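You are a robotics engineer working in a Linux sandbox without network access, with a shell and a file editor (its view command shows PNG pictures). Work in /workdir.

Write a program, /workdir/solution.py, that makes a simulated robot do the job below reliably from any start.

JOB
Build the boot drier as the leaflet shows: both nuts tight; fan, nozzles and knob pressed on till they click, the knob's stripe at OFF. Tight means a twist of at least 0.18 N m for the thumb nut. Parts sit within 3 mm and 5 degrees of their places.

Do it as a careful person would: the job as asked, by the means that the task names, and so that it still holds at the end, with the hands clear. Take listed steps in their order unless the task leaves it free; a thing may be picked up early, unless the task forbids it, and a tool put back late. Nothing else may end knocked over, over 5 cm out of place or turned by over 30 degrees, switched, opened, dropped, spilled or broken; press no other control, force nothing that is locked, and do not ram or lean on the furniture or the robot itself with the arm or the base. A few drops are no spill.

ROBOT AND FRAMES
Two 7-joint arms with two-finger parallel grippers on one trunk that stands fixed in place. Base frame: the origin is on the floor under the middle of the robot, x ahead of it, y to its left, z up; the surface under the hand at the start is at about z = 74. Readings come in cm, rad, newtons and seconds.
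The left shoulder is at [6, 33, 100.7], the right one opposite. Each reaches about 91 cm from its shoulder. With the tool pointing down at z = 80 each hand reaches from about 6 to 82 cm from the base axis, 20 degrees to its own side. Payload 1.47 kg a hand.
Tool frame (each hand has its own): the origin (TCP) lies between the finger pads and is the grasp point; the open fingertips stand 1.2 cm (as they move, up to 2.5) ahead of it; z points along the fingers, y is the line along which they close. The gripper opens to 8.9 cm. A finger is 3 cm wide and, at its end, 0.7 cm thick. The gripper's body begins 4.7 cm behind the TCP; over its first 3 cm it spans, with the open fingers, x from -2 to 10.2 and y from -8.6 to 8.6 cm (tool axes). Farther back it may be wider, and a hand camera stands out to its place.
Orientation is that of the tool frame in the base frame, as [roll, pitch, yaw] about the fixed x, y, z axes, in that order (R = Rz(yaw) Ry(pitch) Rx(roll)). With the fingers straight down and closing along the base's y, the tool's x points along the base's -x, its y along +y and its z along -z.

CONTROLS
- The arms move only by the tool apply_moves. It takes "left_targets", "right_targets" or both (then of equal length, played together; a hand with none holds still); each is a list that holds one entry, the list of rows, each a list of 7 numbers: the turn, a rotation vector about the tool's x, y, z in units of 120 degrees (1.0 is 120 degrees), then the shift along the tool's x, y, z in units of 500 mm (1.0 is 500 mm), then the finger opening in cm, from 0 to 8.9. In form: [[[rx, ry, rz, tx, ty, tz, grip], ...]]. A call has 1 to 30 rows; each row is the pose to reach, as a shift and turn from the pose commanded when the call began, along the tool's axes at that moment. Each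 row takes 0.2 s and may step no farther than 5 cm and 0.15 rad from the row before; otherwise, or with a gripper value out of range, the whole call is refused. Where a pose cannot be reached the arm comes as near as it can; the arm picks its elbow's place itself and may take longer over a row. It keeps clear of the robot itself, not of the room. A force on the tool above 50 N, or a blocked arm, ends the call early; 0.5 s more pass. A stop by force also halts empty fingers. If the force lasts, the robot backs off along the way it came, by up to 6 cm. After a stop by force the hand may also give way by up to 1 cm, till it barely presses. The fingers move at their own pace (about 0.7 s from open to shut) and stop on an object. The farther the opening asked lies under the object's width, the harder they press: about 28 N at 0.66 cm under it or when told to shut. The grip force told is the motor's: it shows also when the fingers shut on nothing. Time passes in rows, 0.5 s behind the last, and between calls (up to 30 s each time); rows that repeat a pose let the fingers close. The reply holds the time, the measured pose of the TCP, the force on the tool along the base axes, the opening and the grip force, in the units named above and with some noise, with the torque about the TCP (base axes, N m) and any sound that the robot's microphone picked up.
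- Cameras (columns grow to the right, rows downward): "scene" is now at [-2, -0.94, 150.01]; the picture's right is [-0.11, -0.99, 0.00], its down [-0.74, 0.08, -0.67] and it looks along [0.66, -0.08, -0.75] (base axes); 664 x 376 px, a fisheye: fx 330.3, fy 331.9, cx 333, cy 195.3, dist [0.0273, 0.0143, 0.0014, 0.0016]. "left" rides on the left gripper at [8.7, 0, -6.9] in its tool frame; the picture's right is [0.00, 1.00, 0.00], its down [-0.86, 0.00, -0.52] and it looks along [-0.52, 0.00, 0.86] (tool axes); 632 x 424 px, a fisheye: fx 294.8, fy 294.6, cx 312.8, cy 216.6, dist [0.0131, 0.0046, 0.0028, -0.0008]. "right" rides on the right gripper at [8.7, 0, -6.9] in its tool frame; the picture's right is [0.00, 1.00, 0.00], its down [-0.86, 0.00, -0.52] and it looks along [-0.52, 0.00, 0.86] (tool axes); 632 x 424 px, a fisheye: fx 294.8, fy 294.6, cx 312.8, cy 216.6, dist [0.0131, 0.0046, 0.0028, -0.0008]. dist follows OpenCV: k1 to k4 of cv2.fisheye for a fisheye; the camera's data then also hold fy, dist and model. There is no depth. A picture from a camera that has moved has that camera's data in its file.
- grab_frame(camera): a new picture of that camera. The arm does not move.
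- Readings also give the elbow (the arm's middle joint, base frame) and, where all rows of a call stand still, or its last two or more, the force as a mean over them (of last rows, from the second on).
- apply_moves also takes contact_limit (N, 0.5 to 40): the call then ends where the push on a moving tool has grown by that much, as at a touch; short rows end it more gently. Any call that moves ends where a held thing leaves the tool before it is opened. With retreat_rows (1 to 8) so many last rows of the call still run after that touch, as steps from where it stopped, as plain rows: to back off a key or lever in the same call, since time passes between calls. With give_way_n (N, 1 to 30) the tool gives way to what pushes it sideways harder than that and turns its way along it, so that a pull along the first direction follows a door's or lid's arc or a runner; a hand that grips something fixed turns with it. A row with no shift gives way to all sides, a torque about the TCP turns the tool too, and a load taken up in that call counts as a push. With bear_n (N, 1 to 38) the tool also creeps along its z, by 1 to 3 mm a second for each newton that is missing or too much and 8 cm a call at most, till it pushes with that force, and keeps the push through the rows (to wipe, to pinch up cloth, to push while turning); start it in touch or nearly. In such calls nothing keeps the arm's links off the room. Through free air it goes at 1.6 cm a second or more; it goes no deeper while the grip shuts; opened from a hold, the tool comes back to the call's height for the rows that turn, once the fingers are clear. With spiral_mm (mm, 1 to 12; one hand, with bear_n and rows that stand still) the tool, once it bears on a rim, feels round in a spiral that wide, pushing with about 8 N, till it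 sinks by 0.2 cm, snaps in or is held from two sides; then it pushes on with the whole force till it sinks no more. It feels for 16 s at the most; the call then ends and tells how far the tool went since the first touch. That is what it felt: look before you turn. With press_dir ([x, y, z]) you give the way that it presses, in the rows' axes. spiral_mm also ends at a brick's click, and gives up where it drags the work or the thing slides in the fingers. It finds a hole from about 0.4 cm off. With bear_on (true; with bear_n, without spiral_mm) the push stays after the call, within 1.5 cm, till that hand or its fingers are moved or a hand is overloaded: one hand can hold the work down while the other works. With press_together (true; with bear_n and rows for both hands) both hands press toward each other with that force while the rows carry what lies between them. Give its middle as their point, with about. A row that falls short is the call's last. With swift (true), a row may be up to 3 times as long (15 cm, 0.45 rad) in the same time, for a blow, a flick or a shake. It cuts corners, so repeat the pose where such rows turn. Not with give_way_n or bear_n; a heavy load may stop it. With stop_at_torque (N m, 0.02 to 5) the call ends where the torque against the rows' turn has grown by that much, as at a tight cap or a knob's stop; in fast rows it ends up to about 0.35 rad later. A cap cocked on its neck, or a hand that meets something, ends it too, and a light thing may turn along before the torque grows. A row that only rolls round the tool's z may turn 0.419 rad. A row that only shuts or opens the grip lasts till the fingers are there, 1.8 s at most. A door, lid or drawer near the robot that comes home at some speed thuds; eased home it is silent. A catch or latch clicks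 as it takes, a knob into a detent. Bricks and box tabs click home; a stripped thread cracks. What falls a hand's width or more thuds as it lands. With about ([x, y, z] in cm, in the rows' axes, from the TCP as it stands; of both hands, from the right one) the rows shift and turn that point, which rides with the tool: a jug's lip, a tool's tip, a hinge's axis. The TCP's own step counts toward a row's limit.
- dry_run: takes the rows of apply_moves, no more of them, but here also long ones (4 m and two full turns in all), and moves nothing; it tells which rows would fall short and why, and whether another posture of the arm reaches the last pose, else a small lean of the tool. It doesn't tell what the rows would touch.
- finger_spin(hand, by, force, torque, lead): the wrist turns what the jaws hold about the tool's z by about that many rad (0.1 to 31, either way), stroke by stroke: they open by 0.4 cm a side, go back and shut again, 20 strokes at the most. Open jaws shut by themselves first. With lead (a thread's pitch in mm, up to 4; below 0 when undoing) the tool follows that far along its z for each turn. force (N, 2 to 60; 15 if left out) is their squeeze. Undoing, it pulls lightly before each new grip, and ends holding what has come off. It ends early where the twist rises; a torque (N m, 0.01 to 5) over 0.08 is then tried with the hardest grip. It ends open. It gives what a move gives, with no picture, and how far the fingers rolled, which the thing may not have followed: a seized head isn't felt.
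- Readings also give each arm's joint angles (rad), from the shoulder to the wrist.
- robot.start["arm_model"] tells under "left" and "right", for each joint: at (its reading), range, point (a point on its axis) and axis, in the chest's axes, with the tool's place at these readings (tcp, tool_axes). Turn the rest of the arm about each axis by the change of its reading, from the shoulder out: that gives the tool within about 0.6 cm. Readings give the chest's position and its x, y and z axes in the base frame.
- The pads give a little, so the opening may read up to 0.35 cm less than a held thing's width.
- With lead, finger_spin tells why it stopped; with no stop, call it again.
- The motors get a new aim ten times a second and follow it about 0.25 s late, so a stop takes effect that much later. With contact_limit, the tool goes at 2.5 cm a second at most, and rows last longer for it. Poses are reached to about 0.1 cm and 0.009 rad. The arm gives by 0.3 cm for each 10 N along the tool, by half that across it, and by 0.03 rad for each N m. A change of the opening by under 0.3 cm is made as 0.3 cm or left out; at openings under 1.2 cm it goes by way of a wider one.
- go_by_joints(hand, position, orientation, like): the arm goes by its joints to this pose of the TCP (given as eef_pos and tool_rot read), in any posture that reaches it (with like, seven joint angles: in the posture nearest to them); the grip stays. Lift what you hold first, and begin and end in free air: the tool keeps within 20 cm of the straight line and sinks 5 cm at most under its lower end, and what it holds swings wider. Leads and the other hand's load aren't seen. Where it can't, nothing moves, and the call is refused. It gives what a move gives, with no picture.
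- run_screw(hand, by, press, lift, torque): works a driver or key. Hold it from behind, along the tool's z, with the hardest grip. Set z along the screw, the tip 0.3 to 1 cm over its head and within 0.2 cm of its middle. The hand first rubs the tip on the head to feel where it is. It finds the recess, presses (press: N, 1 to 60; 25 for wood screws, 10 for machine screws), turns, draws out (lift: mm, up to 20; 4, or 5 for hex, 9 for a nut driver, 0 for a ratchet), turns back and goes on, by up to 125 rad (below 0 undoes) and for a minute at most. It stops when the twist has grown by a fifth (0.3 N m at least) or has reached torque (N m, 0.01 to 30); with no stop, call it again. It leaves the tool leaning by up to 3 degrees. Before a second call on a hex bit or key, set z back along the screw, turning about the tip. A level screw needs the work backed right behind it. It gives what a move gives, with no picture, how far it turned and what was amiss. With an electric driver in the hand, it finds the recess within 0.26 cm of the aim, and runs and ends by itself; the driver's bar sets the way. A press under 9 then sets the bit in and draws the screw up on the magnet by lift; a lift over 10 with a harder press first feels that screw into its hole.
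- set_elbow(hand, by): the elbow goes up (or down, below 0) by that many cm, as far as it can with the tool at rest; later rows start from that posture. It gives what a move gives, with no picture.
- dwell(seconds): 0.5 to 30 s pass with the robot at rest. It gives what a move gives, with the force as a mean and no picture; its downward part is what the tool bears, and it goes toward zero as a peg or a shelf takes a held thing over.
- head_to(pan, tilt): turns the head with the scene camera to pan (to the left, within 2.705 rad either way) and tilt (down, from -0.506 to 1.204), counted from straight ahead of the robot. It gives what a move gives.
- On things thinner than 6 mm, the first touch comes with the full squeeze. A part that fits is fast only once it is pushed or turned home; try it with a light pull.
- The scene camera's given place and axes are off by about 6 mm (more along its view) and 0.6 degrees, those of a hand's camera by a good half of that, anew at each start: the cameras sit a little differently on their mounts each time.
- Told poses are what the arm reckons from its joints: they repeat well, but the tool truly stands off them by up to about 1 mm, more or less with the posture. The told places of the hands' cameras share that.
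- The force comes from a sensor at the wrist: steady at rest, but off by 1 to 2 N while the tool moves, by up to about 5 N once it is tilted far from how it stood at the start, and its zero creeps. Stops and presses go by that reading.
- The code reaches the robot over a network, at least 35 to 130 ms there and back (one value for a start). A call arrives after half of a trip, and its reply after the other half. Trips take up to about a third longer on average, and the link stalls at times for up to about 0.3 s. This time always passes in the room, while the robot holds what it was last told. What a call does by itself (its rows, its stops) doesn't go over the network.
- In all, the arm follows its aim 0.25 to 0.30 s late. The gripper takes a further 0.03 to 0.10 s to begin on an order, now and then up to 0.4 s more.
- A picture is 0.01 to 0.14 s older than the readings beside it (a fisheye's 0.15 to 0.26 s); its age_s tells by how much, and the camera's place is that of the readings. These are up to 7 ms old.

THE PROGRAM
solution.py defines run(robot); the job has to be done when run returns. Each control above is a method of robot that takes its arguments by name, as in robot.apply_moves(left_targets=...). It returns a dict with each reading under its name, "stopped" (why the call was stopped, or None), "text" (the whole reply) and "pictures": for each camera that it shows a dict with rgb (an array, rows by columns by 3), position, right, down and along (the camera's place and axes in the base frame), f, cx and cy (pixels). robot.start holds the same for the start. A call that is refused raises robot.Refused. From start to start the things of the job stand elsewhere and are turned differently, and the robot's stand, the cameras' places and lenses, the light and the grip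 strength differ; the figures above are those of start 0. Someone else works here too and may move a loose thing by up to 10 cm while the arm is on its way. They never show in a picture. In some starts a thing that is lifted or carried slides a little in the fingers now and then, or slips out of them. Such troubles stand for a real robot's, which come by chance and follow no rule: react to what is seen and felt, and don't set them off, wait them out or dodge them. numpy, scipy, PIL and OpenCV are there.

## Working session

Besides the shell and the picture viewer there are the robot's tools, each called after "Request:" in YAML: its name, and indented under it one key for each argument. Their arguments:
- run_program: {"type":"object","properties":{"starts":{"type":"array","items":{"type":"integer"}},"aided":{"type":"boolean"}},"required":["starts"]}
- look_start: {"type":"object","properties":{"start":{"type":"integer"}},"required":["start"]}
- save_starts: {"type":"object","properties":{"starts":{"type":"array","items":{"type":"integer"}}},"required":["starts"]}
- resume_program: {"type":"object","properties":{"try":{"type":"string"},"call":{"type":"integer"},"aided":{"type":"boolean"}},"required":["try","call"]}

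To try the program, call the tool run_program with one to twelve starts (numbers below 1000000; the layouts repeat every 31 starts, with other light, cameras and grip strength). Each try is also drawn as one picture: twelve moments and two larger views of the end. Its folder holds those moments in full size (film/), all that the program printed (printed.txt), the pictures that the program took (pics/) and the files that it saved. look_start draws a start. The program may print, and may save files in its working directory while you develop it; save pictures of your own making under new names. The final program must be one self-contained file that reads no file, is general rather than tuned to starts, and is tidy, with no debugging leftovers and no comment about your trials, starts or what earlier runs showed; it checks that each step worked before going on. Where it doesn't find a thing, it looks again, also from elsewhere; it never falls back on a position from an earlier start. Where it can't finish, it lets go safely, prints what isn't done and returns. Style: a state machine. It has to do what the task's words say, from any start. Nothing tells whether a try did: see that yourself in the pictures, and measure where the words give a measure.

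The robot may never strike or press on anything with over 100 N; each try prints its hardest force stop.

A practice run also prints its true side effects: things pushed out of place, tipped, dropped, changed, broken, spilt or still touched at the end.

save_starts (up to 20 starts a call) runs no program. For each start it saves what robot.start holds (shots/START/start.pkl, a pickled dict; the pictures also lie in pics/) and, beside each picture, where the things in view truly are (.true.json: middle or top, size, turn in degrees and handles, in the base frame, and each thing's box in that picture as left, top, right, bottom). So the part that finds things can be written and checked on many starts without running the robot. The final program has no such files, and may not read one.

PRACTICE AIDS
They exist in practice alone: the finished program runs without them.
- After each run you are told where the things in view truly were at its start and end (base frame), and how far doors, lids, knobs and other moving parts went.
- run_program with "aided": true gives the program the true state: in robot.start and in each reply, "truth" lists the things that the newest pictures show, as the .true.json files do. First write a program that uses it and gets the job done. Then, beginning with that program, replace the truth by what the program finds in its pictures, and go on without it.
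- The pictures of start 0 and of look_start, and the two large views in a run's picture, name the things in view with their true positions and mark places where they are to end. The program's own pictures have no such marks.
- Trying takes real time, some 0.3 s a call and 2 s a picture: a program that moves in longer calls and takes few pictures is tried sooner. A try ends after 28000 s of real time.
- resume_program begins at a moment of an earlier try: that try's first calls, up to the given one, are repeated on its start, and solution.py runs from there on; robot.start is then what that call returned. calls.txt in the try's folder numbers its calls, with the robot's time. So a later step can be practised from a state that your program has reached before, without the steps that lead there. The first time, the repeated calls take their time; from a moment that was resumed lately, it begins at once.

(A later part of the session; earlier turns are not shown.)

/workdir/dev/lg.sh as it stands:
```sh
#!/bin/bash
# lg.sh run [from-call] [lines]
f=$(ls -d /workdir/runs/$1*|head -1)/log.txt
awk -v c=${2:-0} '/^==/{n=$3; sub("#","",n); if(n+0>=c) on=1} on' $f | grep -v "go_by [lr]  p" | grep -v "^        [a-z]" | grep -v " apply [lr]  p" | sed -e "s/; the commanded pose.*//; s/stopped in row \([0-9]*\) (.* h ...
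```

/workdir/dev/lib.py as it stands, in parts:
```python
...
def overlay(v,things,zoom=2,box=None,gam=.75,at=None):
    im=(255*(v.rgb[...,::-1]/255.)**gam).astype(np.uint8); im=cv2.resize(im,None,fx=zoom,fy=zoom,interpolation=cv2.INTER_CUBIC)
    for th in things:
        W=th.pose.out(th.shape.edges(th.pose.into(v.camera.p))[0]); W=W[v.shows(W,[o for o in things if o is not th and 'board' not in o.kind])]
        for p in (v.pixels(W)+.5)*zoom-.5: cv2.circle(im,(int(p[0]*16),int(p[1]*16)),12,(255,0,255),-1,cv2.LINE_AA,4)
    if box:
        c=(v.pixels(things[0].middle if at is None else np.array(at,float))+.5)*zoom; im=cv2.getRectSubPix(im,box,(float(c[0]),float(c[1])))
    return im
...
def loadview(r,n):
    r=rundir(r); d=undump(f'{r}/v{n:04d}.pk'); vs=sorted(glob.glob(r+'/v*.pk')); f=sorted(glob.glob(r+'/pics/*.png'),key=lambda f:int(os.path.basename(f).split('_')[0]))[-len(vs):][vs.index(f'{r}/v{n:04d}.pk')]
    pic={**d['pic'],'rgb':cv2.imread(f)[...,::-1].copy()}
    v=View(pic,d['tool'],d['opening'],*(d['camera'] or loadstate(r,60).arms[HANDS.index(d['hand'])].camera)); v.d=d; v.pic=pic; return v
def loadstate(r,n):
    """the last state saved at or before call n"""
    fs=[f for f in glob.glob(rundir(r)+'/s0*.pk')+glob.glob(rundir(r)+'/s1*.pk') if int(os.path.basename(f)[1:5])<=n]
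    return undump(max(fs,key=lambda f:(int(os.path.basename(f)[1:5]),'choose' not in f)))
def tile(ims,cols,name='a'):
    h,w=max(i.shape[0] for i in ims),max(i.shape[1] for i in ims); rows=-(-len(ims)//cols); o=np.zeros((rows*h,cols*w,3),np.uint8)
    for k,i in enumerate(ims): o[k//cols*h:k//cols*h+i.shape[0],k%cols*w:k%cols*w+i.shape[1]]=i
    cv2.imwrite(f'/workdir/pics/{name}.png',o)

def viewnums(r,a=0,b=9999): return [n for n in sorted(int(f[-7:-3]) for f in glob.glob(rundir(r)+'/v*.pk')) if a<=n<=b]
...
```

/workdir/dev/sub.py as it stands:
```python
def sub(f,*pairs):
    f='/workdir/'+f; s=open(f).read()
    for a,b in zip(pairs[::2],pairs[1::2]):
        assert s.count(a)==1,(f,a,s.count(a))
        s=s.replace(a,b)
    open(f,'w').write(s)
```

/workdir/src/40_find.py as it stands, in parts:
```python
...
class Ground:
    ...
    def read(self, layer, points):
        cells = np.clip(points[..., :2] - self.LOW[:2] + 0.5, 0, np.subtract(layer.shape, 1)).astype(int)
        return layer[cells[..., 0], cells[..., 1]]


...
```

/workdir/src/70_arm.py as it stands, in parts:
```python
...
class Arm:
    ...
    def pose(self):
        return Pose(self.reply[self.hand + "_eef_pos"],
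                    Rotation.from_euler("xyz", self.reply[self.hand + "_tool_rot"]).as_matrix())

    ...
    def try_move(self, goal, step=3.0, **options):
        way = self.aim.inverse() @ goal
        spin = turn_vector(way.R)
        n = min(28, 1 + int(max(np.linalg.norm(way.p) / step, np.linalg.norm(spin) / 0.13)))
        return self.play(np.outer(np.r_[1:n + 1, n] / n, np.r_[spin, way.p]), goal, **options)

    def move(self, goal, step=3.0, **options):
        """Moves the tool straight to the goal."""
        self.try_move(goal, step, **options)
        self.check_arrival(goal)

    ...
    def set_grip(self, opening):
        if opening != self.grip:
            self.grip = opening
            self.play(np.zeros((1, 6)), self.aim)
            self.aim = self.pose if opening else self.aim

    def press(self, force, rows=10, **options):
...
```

```bash
cd /workdir; grep -n -B14 -A8 "^== release #66 " runs/018_start0/log.txt | cut -c1-260; echo; grep -B14 -A4 "^== release #219 " runs/018_start20/log.txt | cut -c1-260; echo; grep -h -B3 -A3 "^== release" runs/018_start29/log.txt | grep -v height | cut -c1-200 | head -60
```

```text
75-    refit_load [0.7s] sup 0.72 best 0.74 shift [-0.    0.02 -0.02] turn [ 0.01 -0.2   0.  ] fan [49.73 -2.09 80.91] tilt 0.2 yaw -135.6 | err [ 0.03 -0.09  0.01] true tilt 0 yaw 145.0
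76-    confirm [0.3s] True sup [0.72, 0.72] moved [ 0.01 -0.14  0.02] base [52.22 -2.2  77.82] tilt 0.1 yaw 89.3 | err [ 0.02 -0.11] true tilt 0 yaw 90.0
77-    refit_seat [0.3s] sup [0.72, 0.72] goal [49.72 -2.17 75.82] moved [ 0.01 -0.14  0.02]
78-      #61 140s apply r {'contact_limit': 6} p[49.69 -2.26 81.93] F[ 0.2 -0.3 -0.3] w1.77   
79-    refit_load [0.6s] sup 0.72 best 0.72 shift [-0.  0.  0.] turn [ 0.   -0.19  0.  ] fan [49.72 -2.23 79.2 ] tilt 0.4 yaw -135.6 | err [ 0.02 -0.13 -0.  ] true tilt 0 yaw 145.0
80-    confirm [0.2s] True sup [0.71, 0.71] moved [ 0.   -0.03  0.01] base [52.22 -2.23 77.81] tilt 0.1 yaw 89.3 | err [ 0.02 -0.13] true tilt 0 yaw 90.0
81-    refit_seat [0.2s] sup [0.71, 0.71] goal [49.72 -2.2  75.81] moved [ 0.   -0.03 -0.01]
82-      #63 142s apply r {'contact_limit': 6} p[49.69 -2.25 81.34] F[ 0.1  0.1 -0.2] w1.77   
83-== insert #63 142s cpu 76 wall 523
84-      #64 145s apply r {'contact_limit': 3} p[49.71 -2.22 80.39] F[0.2 0.1 0.2] w1.77  stopped in row 9 (right hand): the force on the tool changed by as much as was asked; the commanded pose now lies on the row's line, as far along as the tool got 
85-    height [0.0s] 0.15
86-    height [0.0s] 0.15
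87-      #65 147s apply r {'bear_n': 27} p[49.9  -1.99 79.41] F[-5.8 -3.1 22.2] w1.77 {'heard': 'snap'}  
88-      #66 148s apply r  p[49.9  -1.99 79.41] F[2.4 3.1 8. ] w1.77   
89:== release #66 148s cpu 76 wall 538
90-      #67 150s apply r  p[49.88 -2.   79.41] F[-0.4 -0.5  0. ] w2.96   
91-      #68 152s apply r  p[49.62 -2.33 84.18] F[ 0.2  0.  -0.4] w2.96   
92-!! SNAG the right arm fell short
93-== recover #68 152s cpu 76 wall 544
94-      #69 153s apply r {'contact_limit': 10} p[49.36 -2.61 86.43] F[ 0.2  0.1 -0.2] w2.96   
95-== survey #69 153s cpu 76 wall 546
96-      #70 155s go_by r  p[ 38.   -46.11 110.02] F[0.  0.  0.2] w2.96   
97-      #71 158s go_by l  p[ 33.36  13.6  107.07] F[0.1 0.1 0.5] w8.87   

    refit_seat [0.2s] sup [0.6, 0.6] goal [69.19  2.98 80.77] moved [-0.04  0.06  0.03]
      #214 565s apply r {'contact_limit': 6} p[68.64  2.   85.47] F[ 0.4  0.2 -1.2] w2.6   
    refit_load [1.0s] sup 0.7 best 0.73 shift [ 0.01 -0.01  0.  ] turn [-0.01 -0.04 -0.  ] nut [69.22  2.96 83.16] tilt 0.1 yaw -121.1 | err [ 0.02  0.06 -0.04] true tilt 1 yaw -102.0
    confirm [0.1s] True sup [0.61, 0.61] moved [-0.   -0.01  0.01] covered base [59.35  0.63 78.26] tilt 0.0 yaw -0.9 | err [0.04 0.03] true tilt 0 yaw -1.0
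    refit_seat [0.1s] sup [0.61, 0.61] goal [69.19  2.97 80.75] moved [-0.   -0.01 -0.02]
      #216 567s apply r {'contact_limit': 6} p[68.67  2.01 84.9 ] F[ 0.4  0.1 -0.8] w2.6   
== insert #216 567s cpu 168 wall 1712
      #217 569s apply r {'contact_limit': 6} p[68.61  2.05 84.5 ] F[-0.1 -0.3 -1. ] w2.6  stopped in row 6 (right hand): the force on the tool changed by as much as was asked; the commanded pose now lies on the row's line, as far along as the tool got 
    height [0.0s] 0.69
    height [0.0s] 0.69
      #218 586s apply r {'bear_n': 6, 'spiral_mm': 3.5} p[68.49  1.95 83.66] F[7.2 5.2 2.7] w2.6 {'the right tool went since the first touch': [-0.06, -0.07, -0.07]}  
      #219 587s apply r  p[68.49  1.95 83.66] F[4.  2.8 4.1] w2.6   
    height [0.0s] -0.13
    height [0.0s] -0.13
== release #219 587s cpu 168 wall 1786
      #220 589s apply r  p[68.49  1.94 83.65] F[ 0.5 -0.2 -0.4] w3.67   
      #221 590s apply r  p[66.66 -0.72 87.78] F[ 0.3  0.1 -0.4] w3.67   
!! SNAG the right arm fell short
== recover #221 590s cpu 168 wall 1791

      #46 96s apply l {'bear_n': 27} p[61.35  5.02 79.38] F[-7.1  3.7 22.9] w1.76 {'heard': 'snap'}  
      #47 98s apply l  p[61.35  5.03 79.38] F[ 2.3 -0.3 11.5] w1.76   
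== release #47 98s cpu 68 wall 451
      #48 99s apply l  p[61.29  5.07 79.32] F[-1.1  1.2 -0.7] w2.92   
      #49 101s apply l  p[60.84  5.2  83.96] F[0.  0.4 0. ] w2.96   
!! SNAG the left arm fell short
--
      #98 199s apply l {'contact_limit': 7} p[56.42 -0.33 80.18] F[-2.3  2.3  4.9] w1.41   
== release #98 199s cpu 118 wall 713
      #99 201s apply l  p[56.41 -0.32 80.18] F[-0.1  0.4 -0.1] w2.6   
      #100 202s apply l  p[56.41 -0.34 85.36] F[0.  0.5 0.2] w2.6   
== verify #100 202s cpu 118 wall 718
--
      #113 228s apply l {'contact_limit': 7} p[65.71 10.48 80.24] F[-1.6  2.   5. ] w1.41   
== release #113 228s cpu 120 wall 783
      #114 229s apply l  p[65.69 10.48 80.25] F[0.3 0.5 0. ] w2.6   
      #115 231s apply l  p[65.63 10.49 85.41] F[0.2 0.8 0.1] w2.6   
== verify #115 231s cpu 120 wall 788
--
      #136 266s apply l {'contact_limit': 4} p[61.    5.22 82.95] F[ 0.1  0.5 -1.7] w1.41  stopped in row 18 (left hand): the force on the tool changed by as much as was asked; the commanded pose now 
== release #136 266s cpu 127 wall 874
      #137 267s apply l  p[61.01  5.21 82.97] F[0.2 0.5 0.1] w2.44   
      #138 269s apply l  p[61.02  5.21 88.48] F[0.2 0.5 0. ] w2.44   
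== verify #138 269s cpu 127 wall 878
--
      #163 312s apply r {'bear_n': 6, 'spiral_mm': 3.5} p[51.87  1.85 83.74] F[ 0.5 -0.2  0.8] w2.48 {'the right tool went since the first touch': [-0.09, -0.08, -0.83]} stopped in row 2 (right hand):
== release #163 312s cpu 135 wall 994
      #164 313s apply r  p[51.87  1.85 83.73] F[ 0.1 -0.5  0.5] w3.72   
      #165 315s apply r  p[51.89  1.81 89.27] F[ 0.1 -0.1  0.2] w3.72   
== verify #165 315s cpu 135 wall 998
--
      #192 518s apply r {'bear_n': 6, 'spiral_mm': 3.5} p[69.34  7.11 83.31] F[ 0.1 -1.2  1.2] w2.6 {'the right tool went since the first touch': [-0.22, -0.02, -0.91]} stopped in row 2 (right hand): 
== release #192 518s cpu 143 wall 1526
      #193 519s apply r  p[69.34  7.11 83.3 ] F[-0.4 -0.5  0.5] w3.67   
      #194 521s apply r  p[68.21  4.6  88.12] F[-0.3 -0.3  0.3] w3.67   
== verify #194 521s cpu 143 wall 1530
--
      #226 725s apply r {'bear_n': 25, 'spiral_mm': 3.5} p[70.85 -2.91 81.17] F[-0.1 -1.1  1.2] w2.79 {'the right tool went since the first touch': [-0.12, -0.13, -0.83], 'heard': 'snap'} stopped in r
== release #226 725s cpu 151 wall 2053
      #227 726s apply r  p[70.91 -2.92 81.12] F[-0.4 -0.8  0.7] w3.89   
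      #228 727s apply r  p[70.59 -4.41 86.46] F[-0.3 -0.7  0.6] w3.89   
== verify #228 727s cpu 151 wall 2058
--
      #252 780s apply r {'contact_limit': 4} p[54.81  7.34 93.24] F[-0.4 -1.1  1.7] w2.73  stopped in row 22 (right hand): the force on the tool changed by as much as was asked; the commanded pose now
== release #252 780s cpu 160 wall 2175
      #253 781s apply r  p[54.81  7.34 93.23] F[-0.3 -1.   1.1] w3.99   
      #254 783s apply r  p[54.59  5.99 98.53] F[-0.3 -0.8  0.7] w3.99   
== verify #254 783s cpu 160 wall 2179
--
      #270 811s apply r {'contact_limit': 4} p[64.18 10.99 93.26] F[-0.7 -2.4  4. ] w2.73   
== release #270 811s cpu 163 wall 2241
      #271 812s apply r  p[64.13 11.05 93.05] F[-0.3 -1.1  1. ] w3.99   
      #272 813s apply r  p[63.04 10.3  98.37] F[-0.2 -0.9  0.9] w3.99   
== verify #272 813s cpu 163 wall 2245
--
      #297 859s apply r {'contact_limit': 4} p[57.93 -0.43 88.32] F[ 0.  -0.9  1.4] w2.75  stopped in row 22 (right hand): the force on the tool changed by as much as was asked; the commanded pose now
== release #297 859s cpu 175 wall 2348
      #298 860s apply r  p[57.92 -0.43 88.31] F[ 0.  -0.8  0.9] w3.93   
      #299 862s apply r  p[58.   -0.46 93.82] F[-0.3 -0.8  0.8] w3.93   
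== verify #299 862s cpu 175 wall 2353
```

```bash
cd /workdir; python3 - <<'E'
exec(open('dev/sub.py').read())
sub('src/70_arm.py','''        """Moves the tool straight to the goal."""
        self.try_move(goal, step, **options)
''','''        """Moves the tool straight to the goal; a second try makes up for an aim that a push has left astray."""
        if self.try_move(goal, step, **options) and np.linalg.norm(self.pose.p - goal.p) > 0.2:
            self.aim = self.pose
            self.try_move(goal, step, **options)
''','''            self.aim = self.pose if opening else self.aim
''','')
E
for s in 0 3 7 8 15 18 19 20 27 29; do echo "--- $s"; cat runs/018_start$s/printed.txt | cut -c1-150| uniq -c; done; dev/lg.sh 018_start8 72 130 | grep -v "confirm" | grep -A70 -m1 "build_in.*filter" | cut -c1-215
```

```text
--- 0
      1 Snag in release: the right arm fell short
      1 Snag in choose: there is no way to build in the nut
      1 Snag in release: the right arm fell short
      1 Snag in pick: the right arm fell short
      1 sim 1668s calls 602 cpu 478 wall 4201 rss 216MB
--- 3
      1 sim 1699s calls 581 cpu 672 wall 4215 rss 207MB
--- 7
      1 The boot drier is built.
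      1 sim 1108s calls 425 cpu 190 wall 2926 rss 206MB
--- 8
      1 Snag in release: the right arm fell short
      1 Not done: 1 x filter, 1 x cover, 2 x nut, 1 x knob, 2 x long tube, 2 x short tube, 4 x nozzle
      1 sim 956s calls 432 cpu 698 wall 3016 rss 213MB
--- 15
      1 Snag in release: the left arm fell short
      1 Snag in carry: the left arm stopped: stopped (left hand): the held thing left the tool; the commanded pose is now the measured one
      3 Snag in choose: there is no way to build in the filter
      1 sim 506s calls 230 cpu 250 wall 1453 rss 211MB
--- 18
      1 Snag in release: the right arm fell short
      1 Snag in pick: the left arm stopped: stopped in row 5 (left hand): the held thing left the tool; the commanded pose is now the measured one
      1 Snag in carry: the left arm stopped: stopped in row 2 (left hand): the held thing left the tool; the commanded pose is now the measured one
      1 Not done: 1 x filter, 1 x cover, 2 x nut, 1 x knob, 2 x long tube, 2 x short tube, 4 x nozzle
      1 sim 978s calls 437 cpu 668 wall 2789 rss 213MB
--- 19
      1 Snag in release: the left arm fell short
      1 The boot drier is built.
      1 sim 1197s calls 437 cpu 240 wall 3259 rss 209MB
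--- 20
      1 Snag in release: the left arm fell short
      2 Snag in release: the right arm fell short
      1 The boot drier is built.
      1 sim 1475s calls 562 cpu 414 wall 4011 rss 214MB
--- 27
      1 Snag in release: the right arm fell short
      1 The boot drier is built.
      1 sim 1238s calls 480 cpu 204 wall 3263 rss 215MB
--- 29
      1 Snag in release: the left arm fell short
      1 The boot drier is built.
      1 sim 1067s calls 408 cpu 216 wall 2902 rss 209MB
 build_in [0.3s] filter left tool tilt 0/0 from [47.47 35.04 74.9 ] to [54.54 8.18 74.9 ] SEAT width 1.4 open 2.6 holdcost 2.1 hold p [-0. -3.5 5.3]
== pick #109 225s
 #113 234s apply l {cl6} p[47.47 38.52 80.25] F[ 0. -0.3 0.1] w2.55 
 #115 237s apply l {cl15} p[47.45 38.55 83.21] F[-0.4 -0.2 -0.9] w1.41 
== carry #115 237s
 #118 242s apply l {cl8} p[57.97 8.24 87.47] F[-0.1 -0.3 -0.6] w1.41 
 refit_load [0.5s] sup 0.68 best 0.7 shift [-0.1 -0.06 0.01] turn [-0.04 -0.43 -0.09] filter [54.4 8.23 84.34] tilt 0.3 yaw 90.5 | err [-0.1 0.03 -0.06] T 0 yaw -90.0
 refit_seat [0.2s] sup [0.56, 0.56] goal [54.51 8.14 74.91] moved [-0.03 -0.05 0.01]
 #120 244s apply l {cl6} p[58.06 8.16 85.78] F[ 0. -0.3 -0.7] w1.41 
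 refit_load [0.5s] sup 0.69 best 0.7 shift [-0.04 -0. 0.03] turn [-0.02 -0.22 -0.04] filter [54.49 8.14 82.58] tilt 0.2 yaw 90.6 | err [-0.01 0.04 -0.12] T 1 yaw -90.0
 refit_seat [0.2s] sup [0.53, 0.53] goal [54.57 8.15 74.91] moved [ 0.06 0.01 -0. ]
 #122 246s apply l {cl6} p[58.16 8.16 85.23] F[ 0.3 0.1 -0.5] w1.41 
== insert #122 246s
 #123 247s apply l {cl7} p[58.18 8.13 84.85] F[ 0. -0.3 0.2] w1.41 TOUCH6
 height [0.0s] 4.49
 height [0.0s] 4.49
 #124 254s apply l {'bear_n': 8, 'spiral_mm': 3.5} p[58.05 8.23 80.24] F[-0.2 -0.1 0.3] w1.41 {'went': [-0.19, 0.15, -4.63]} it sank and bears again, or is held from two sides
 height [0.0s] -0.04
 height [0.0s] -0.04
== release #124 254s
== verify #126 257s
 seen_height [0.3s] 0.36 sup [0.52, 0.52, 0.48, 0.48, 0.49, 0.47] filter [54.52 8.13 77.14] tilt 0.1 yaw -89.7 | err [ 0.02 -0.07 0.04] T 0 yaw -90.0
 build_in [1.5s] filter left tool tilt 45/45 from [34.25 39.36 74.71] to [41.94 33.02 81.95] spot tilt 90 width 4.45 open 5.7 holdcost 2.4 hold p [2.51 7.01 2.23]
== pick #127 257s
 #132 268s apply l {cl6} p[35.1 46.78 77.24] F[ 0.6 -0.3 -1.4] w5.61 
 #134 272s apply l {cl15} p[35.06 46.77 80.29] F[ 0.4 -0.5 -1.4] w4.49 
== carry #134 272s
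 #136 279s apply l {cl8} p[43.27 29.92 92.29] F[0.6 0.5 1.7] w4.49 
 refit_load [0.8s] sup 0.71 best 0.74 shift [ 0.43 -0.03 -0.21] turn [ 0.06 1.79 -0.07] filter [41.39 30.84 85.1 ] tilt 90.3 yaw -25.2 | err [-0.01 0.04 -0.1 ] T 90 yaw 155.0
 #138 281s apply l {cl6} p[43.1 30. 89.98] F[0.2 0. 5. ] w4.49 
== set_down #138 281s
 #139 282s apply l {cl3} p[43.11 30.01 89.98] F[-0.1 0.9 2.9] w4.49 TOUCH3
== release #139 282s
== inspect #141 285s
 find_again [0.9s] False moved [0. 0. 0.] filter [41. 31.02 82.87] tilt 90.1 yaw -25.3 | err [-13.5 22.82 5.77] T 0 yaw -90.0
== survey #146 290s
 take_stock [35.8s] True
== survey #171 320s
 take_stock [50.9s] True
== survey #197 378s
 take_stock [38.2s] True
== survey #223 441s
 take_stock [61.3s] True
== survey #249 500s
 take_stock [57.9s] True
== survey #275 564s
 take_stock [45.6s] True
== survey #301 624s
 take_stock [46.5s] True
== survey #327 683s
 take_stock [60.2s] True
== survey #353 744s
 take_stock [51.5s] True
== survey #379 805s
 take_stock [46.5s] True
== survey #405 863s
 take_stock [45.7s] True
== finish #431 924s
```

```bash
cd /workdir; python3 - <<'E'
exec(open('dev/lib.py').read())
r='018_start8'
ims=[]
for n in viewnums(r,127,146):
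    v=loadview(r,n); j=loadstate(r,n)
    ims.append(overlay(v,j.site.boards,1))
    print(n)
print([(b.kind,b.pose.p,np.degrees(b.pose.yaw)) for b in j.site.boards])
tile(ims[:4],2)
E
dev/lg.sh 018_start18 69 170 | grep -v "confirm" | grep -A70 -m1 "build_in.*filter" | cut -c1-215 | sed -n '20,75p'
```

```text
127
131
137
144
146
[('tube board', array([ 52.51, -25.84,  74.  ]), np.float64(-0.037183046552308086)), ('cover board', array([52.55, 30.81, 74.  ]), np.float64(0.23977388686682075))]
 #158 329s apply l {cl8} p[55.44 -1.5 87.38] F[ 0. -0.3 -0.3] w1.4 
 refit_load [0.7s] sup 0.49 best 0.5 shift [-0.01 -0.03 -0.05] turn [-0.04 -0.06 0.08] filter [58.98 -1.6 84.37] tilt 0.1 yaw 88.6 | err [ 0.08 -0. 0.07] T 0 yaw -91.0
 refit_seat [0.2s] sup [0.7, 0.7] goal [59.04 -1.64 74.9 ] moved [ 0.06 -0.02 -0. ]
 #160 332s apply l {cl6} p[55.46 -1.52 85.6 ] F[-0.1 0. 0. ] w1.4 
 refit_load [0.6s] sup 0.5 best 0.51 shift [ 0.01 -0. -0.02] turn [-0.02 0.01 0.07] filter [59.03 -1.62 82.63] tilt 0.4 yaw 88.5 | err [0.03 0.08 0.03] T 0 yaw -91.0
 refit_seat [0.2s] sup [0.7, 0.7] goal [59.01 -1.61 74.88] moved [-0.03 0.03 -0.01]
 #162 334s apply l {cl6} p[55.46 -1.56 85. ] F[ 0.2 -0.2 0. ] w1.4 
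== insert #162 334s
 #163 340s apply l {cl7} p[55.48 -1.58 80.2 ] F[0.2 0.1 0.7] w1.4 TOUCH29
 height [0.0s] 0.10
 height [0.0s] 0.10
== release #163 340s
== verify #165 343s
 seen_height [0.3s] 0.32 sup [0.68, 0.68, 0.52, 0.52, 0.54, 0.51] filter [59.03 -1.67 77.11] tilt 0.1 yaw -91.2 | err [0.03 0.03 0.01] T 0 yaw -91.0
 build_in [1.5s] filter left tool tilt 45/45 from [41.31 23.53 74.71] to [47.91 25.22 81.95] spot tilt 90 width 4.45 open 5.7 holdcost 1.9 hold p [2.26 6.76 2.23]
== pick #166 343s
 #171 354s apply l {cl6} p[42.54 16.61 76.98] F[0.6 0.1 0.3] w5.68 
 #173 358s apply l {cl15} p[42.57 16.58 80. ] F[ 0.8 0. -0.3] w4.49 
== carry #173 358s
!! SNAG the left arm stopped: the held thing left the tool
== recover #174 359s
 #176 362s apply l {cl10} p[40.99 14.93 84.14] F[0.6 0.2 0.2] w3.2 
== survey #176 362s
 take_stock [48.8s] True
== survey #202 396s
 take_stock [47.7s] True
== survey #228 456s
 take_stock [54.6s] True
== survey #254 518s
 take_stock [63.8s] True
== survey #280 580s
 take_stock [50.0s] True
== survey #306 640s
 take_stock [40.6s] True
== survey #332 703s
 take_stock [35.4s] True
== survey #358 763s
 take_stock [46.2s] True
== survey #384 820s
 take_stock [63.4s] True
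== survey #410 882s
 take_stock [40.6s] True
== finish #436 945s
```

View /workdir/pics/a.png

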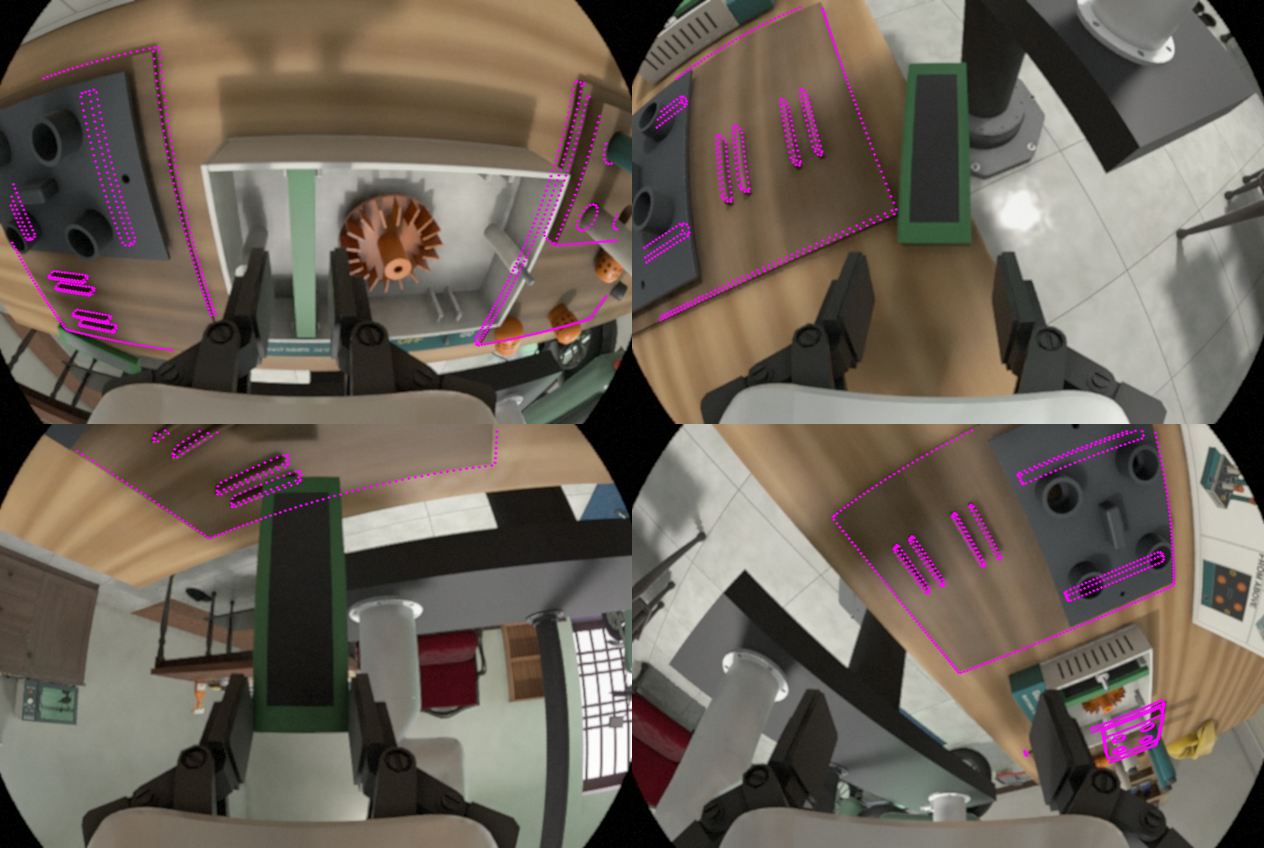

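```bash
cd /workdir; grep -A16 "^== pick #166" runs/018_start18/log.txt | cut -c1-250; grep -B12 -A6 "SNAG.*row 5" runs/018_start18/log.txt | cut -c1-250; echo; grep -B10 -A5 "SNAG.*held thing" runs/018_start15/log.txt | cut -c1-250; ls runs/018_start18 | grep -v '\.pk$'; ls runs/018_start18/film
```

```text
== pick #166 343s cpu 156 wall 1051
      #167 346s apply l  p[55.45 -1.61 85.65] F[0.1 0.  0.3] w5.68   
      #168 348s apply l  p[55.43 -1.58 91.75] F[ 0.  -0.2  0. ] w5.68   
      #169 351s go_by l  p[42.19 12.67 80.88] F[0.7 0.  0.2] w5.68   
    confirm [0.1s] True sup [0.75, 0.75] moved [-0.09  0.11  0.02] filter [43.43 23.35 74.73] tilt 90.0 yaw -94.2 | err [0.03 0.15 0.03] true tilt 90 yaw -167.0
      #171 354s apply l {'contact_limit': 6} p[42.54 16.61 76.98] F[0.6 0.1 0.3] w5.68   
      #172 356s apply l  p[42.54 16.6  76.99] F[0.7 0.1 0.5] w4.49   
      #173 358s apply l {'contact_limit': 15} p[42.57 16.58 80.  ] F[ 0.8  0.  -0.3] w4.49   
== carry #173 358s cpu 157 wall 1077
      #174 359s apply l  p[41.3  17.11 82.01] F[ 0.9 -0.1  0.1] w2.0 {'heard': 'thud'} stopped in row 2 (left hand): the held thing left the tool; the commanded pose is now the measured one 
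!! SNAG the left arm stopped: stopped in row 2 (left hand): the held thing left the tool; the commanded pose is now the measured one
== recover #174 359s cpu 157 wall 1080
      #175 360s apply l  p[41.29 17.12 82.  ] F[0.9 0.3 0.3] w3.2   
      #176 362s apply l {'contact_limit': 10} p[40.99 14.93 84.14] F[0.6 0.2 0.2] w3.2   
== survey #176 362s cpu 157 wall 1086
      #177 364s apply l  p[41.   14.96 84.13] F[0.8 0.  0.1] w8.88   
      #178 367s go_by l  p[ 40.4    4.87 107.05] F[0.2 0.1 0.3] w8.88   
== inspect #102 220s cpu 112 wall 766
      #103 225s go_by l  p[57.81 31.97 90.41] F[ 0.1 -0.2  0.1] w8.88   
      #105 229s go_by l  p[57.78 23.   92.01] F[-0.1 -0.2  0. ] w8.88   
    find_again [1.0s] True moved [-0.24 -0.02 -0.  ] filter [57.54 25.01 77.13] tilt 0.0 yaw -0.2 | err [0.04 0.01 0.03] true tilt 0 yaw 0.0
    build_in [0.3s] filter left tool tilt 0/0 from [57.54 25.01 74.9 ] to [59.03 -1.58 74.9 ] SEAT width 1.4 open 2.6 holdcost 2.1 hold p [-0.   3.5  5.3]
== pick #106 229s cpu 114 wall 787
      #107 232s apply l  p[57.79 23.01 92.01] F[0.1 0.  0.2] w2.56   
      #108 233s go_by l  p[57.56 28.43 85.66] F[-0.2 -0.1  0. ] w2.56   
    confirm [0.1s] True sup [0.56, 0.56] moved [-0.12 -0.    0.  ] filter [57.41 25.01 77.13] tilt 0.0 yaw -0.1 | err [-0.09  0.01  0.03] true tilt 0 yaw 0.0
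      #110 236s apply l {'contact_limit': 6} p[57.4  28.54 80.17] F[0.1 0.1 0.3] w2.56   
      #111 237s apply l  p[57.4  28.53 80.18] F[ 0.2 -0.1  0.3] w1.4   
      #112 239s apply l {'contact_limit': 15} p[57.39 28.53 83.15] F[-0.4 -0.1 -0.4] w0.0  stopped in row 5 (left hand): the held thing left the tool; the commanded pose is now the measured one 
!! SNAG the left arm stopped: stopped in row 5 (left hand): the held thing left the tool; the commanded pose is now the measured one
== recover #112 239s cpu 114 wall 804
      #113 240s apply l  p[57.38 28.53 83.15] F[-0.1 -0.1  0.2] w1.2   
      #114 242s apply l {'contact_limit': 10} p[57.38 28.54 86.18] F[-0.1 -0.2  0.1] w1.2   
== survey #114 242s cpu 114 wall 808
      #115 243s apply l  p[57.38 28.54 86.17] F[-0.2  0.   0.1] w8.84   
      #116 246s go_by l  p[ 36.45   3.96 108.47] F[0.1 0.1 0.1] w8.84   

== pick #94 196s cpu 105 wall 637
      #95 200s apply l  p[64.39 39.04 92.02] F[0.1 0.  0. ] w2.55   
      #96 203s go_by l  p[62.47 43.59 85.62] F[ 0.5 -0.2 -0.2] w2.55   
    confirm [0.1s] True sup [0.59, 0.59] moved [-0.1   0.02  0.  ] filter [62.41 40.12 77.13] tilt 0.0 yaw -179.9 | err [-0.09  0.12  0.03] true tilt 0 yaw 0.0
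      #98 206s apply l {'contact_limit': 6} p[62.39 43.62 80.16] F[ 0.2 -0.1 -0.1] w2.55   
      #99 207s apply l  p[62.39 43.61 80.16] F[ 0.3 -0.3  0.2] w1.41   
      #100 209s apply l {'contact_limit': 15} p[62.41 43.62 83.25] F[ 0.1 -0.3 -0.5] w1.41   
== carry #100 209s cpu 105 wall 662
      #101 210s apply l  p[62.41 43.6  87.23] F[ 0.  -0.2 -0.4] w1.41   
      #102 213s go_by l  p[61.12 19.25 87.28] F[-0.6 -0.9 -0.5] w0.0  stopped (left hand): the held thing left the tool; the commanded pose is now the measured one 
!! SNAG the left arm stopped: stopped (left hand): the held thing left the tool; the commanded pose is now the measured one
== recover #102 213s cpu 105 wall 673
      #103 214s apply l  p[61.05 19.19 87.35] F[ 0.1 -0.2  0.4] w1.2   
      #104 216s apply l {'contact_limit': 10} p[61.14 19.19 90.37] F[ 0.4 -0.3 -0.1] w1.2   
== survey #104 216s cpu 105 wall 678
      #105 218s apply l  p[61.14 19.19 90.36] F[ 0.2 -0.2  0. ] w8.85   
calls.txt
film
film.png
log.txt
pics
printed.txt
solution.py
00_0s.png
01_25s.png
02_79s.png
03_111s.png
04_139s.png
05_175s.png
06_242s.png
07_321s.png
08_427s.png
09_580s.png
10_795s.png
11_978s.png
```

View /workdir/runs/018_start18/film.png

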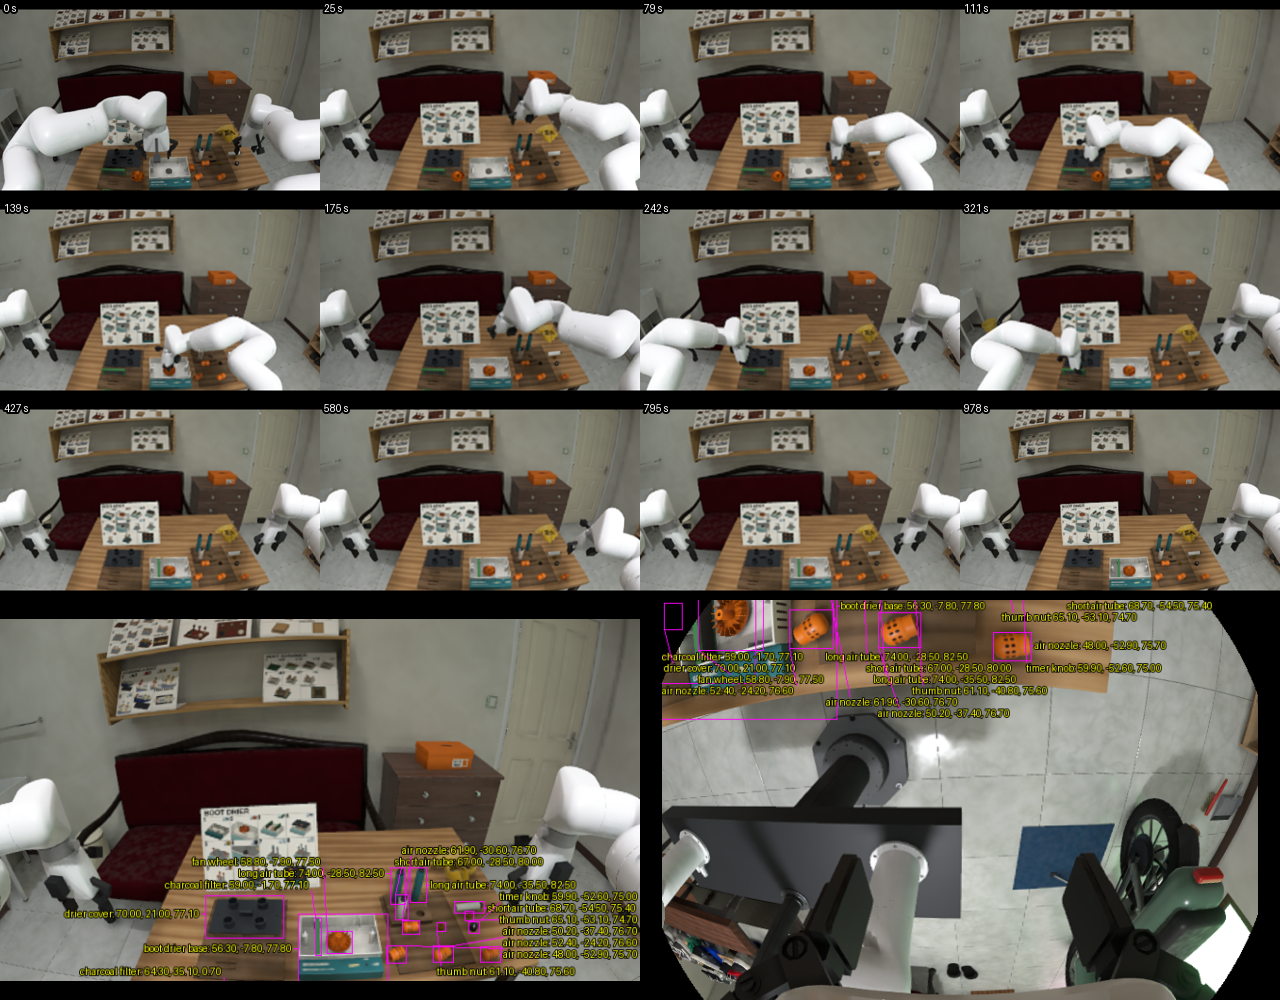

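```bash
cd /workdir; grep -h "held thing left\|slid" runs/01[3-9]*/log.txt | grep -v SNAG | cut -c1-200 | head -20; echo; for r in runs/016_start1 runs/016_start17 runs/018_start18 runs/018_start15 runs/018_start19 runs/018_start27 runs/018_start0; do echo $r; grep "refit_load" $r/log.txt | python3 -c "
import sys,re
for l in sys.stdin:
    m=re.search(r'shift \[(.*?)\] turn \[(.*?)\] (\w+)',l); s=[float(x) for x in m[1].split()]; t=[float(x) for x in m[2].split()]
    if max(map(abs,s))>.25 or max(map(abs,t))>4: print('   ',m[3],s,t)
"; done
```

```text
    slide [0.1s] NONE
    slide [0.1s] NONE
    slide [0.1s] NONE
    slide [0.1s] NONE
    slide [0.1s] NONE
    slide [0.1s] NONE
    slide [0.1s] NONE
      #38 88s go_by r  p[60.86 -7.39 87.78] F[-0.1 -0.2  0.4] w0.0  stopped (right hand): the held thing left the tool; the commanded pose is now the measured one 
    slide [0.1s] NONE
      #374 680s apply r {'contact_limit': 15} p[ 64.64 -13.58  83.27] F[ 0.6 -0.1 -0.9] w0.0  stopped in row 4 (right hand): the held thing left the tool; the commanded pose is now the measured one 
    slide [0.1s] NONE
    slide [0.1s] NONE
    slide [0.1s] NONE
    slide [0.1s] NONE
    slide [0.1s] NONE
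    slide [0.1s] NONE
    slide [0.1s] NONE
    slide [0.1s] NONE
    slide [0.1s] NONE
    slide [0.1s] NONE

runs/016_start1
    nozzle [-0.28, -0.04, 0.24] [0.03, -0.0, -0.03]
    nut [-0.23, -0.02, -0.13] [-0.01, 14.88, 0.0]
runs/016_start17
    nozzle [-0.17, 0.01, 0.25] [0.0, 7.48, 0.0]
runs/018_start18
runs/018_start15
runs/018_start19
runs/018_start27
    filter [-0.2, 0.03, -0.26] [0.05, -0.11, 0.08]
runs/018_start0
    nut [-0.03, 0.0, 0.1] [0.0, 4.94, 0.0]
```

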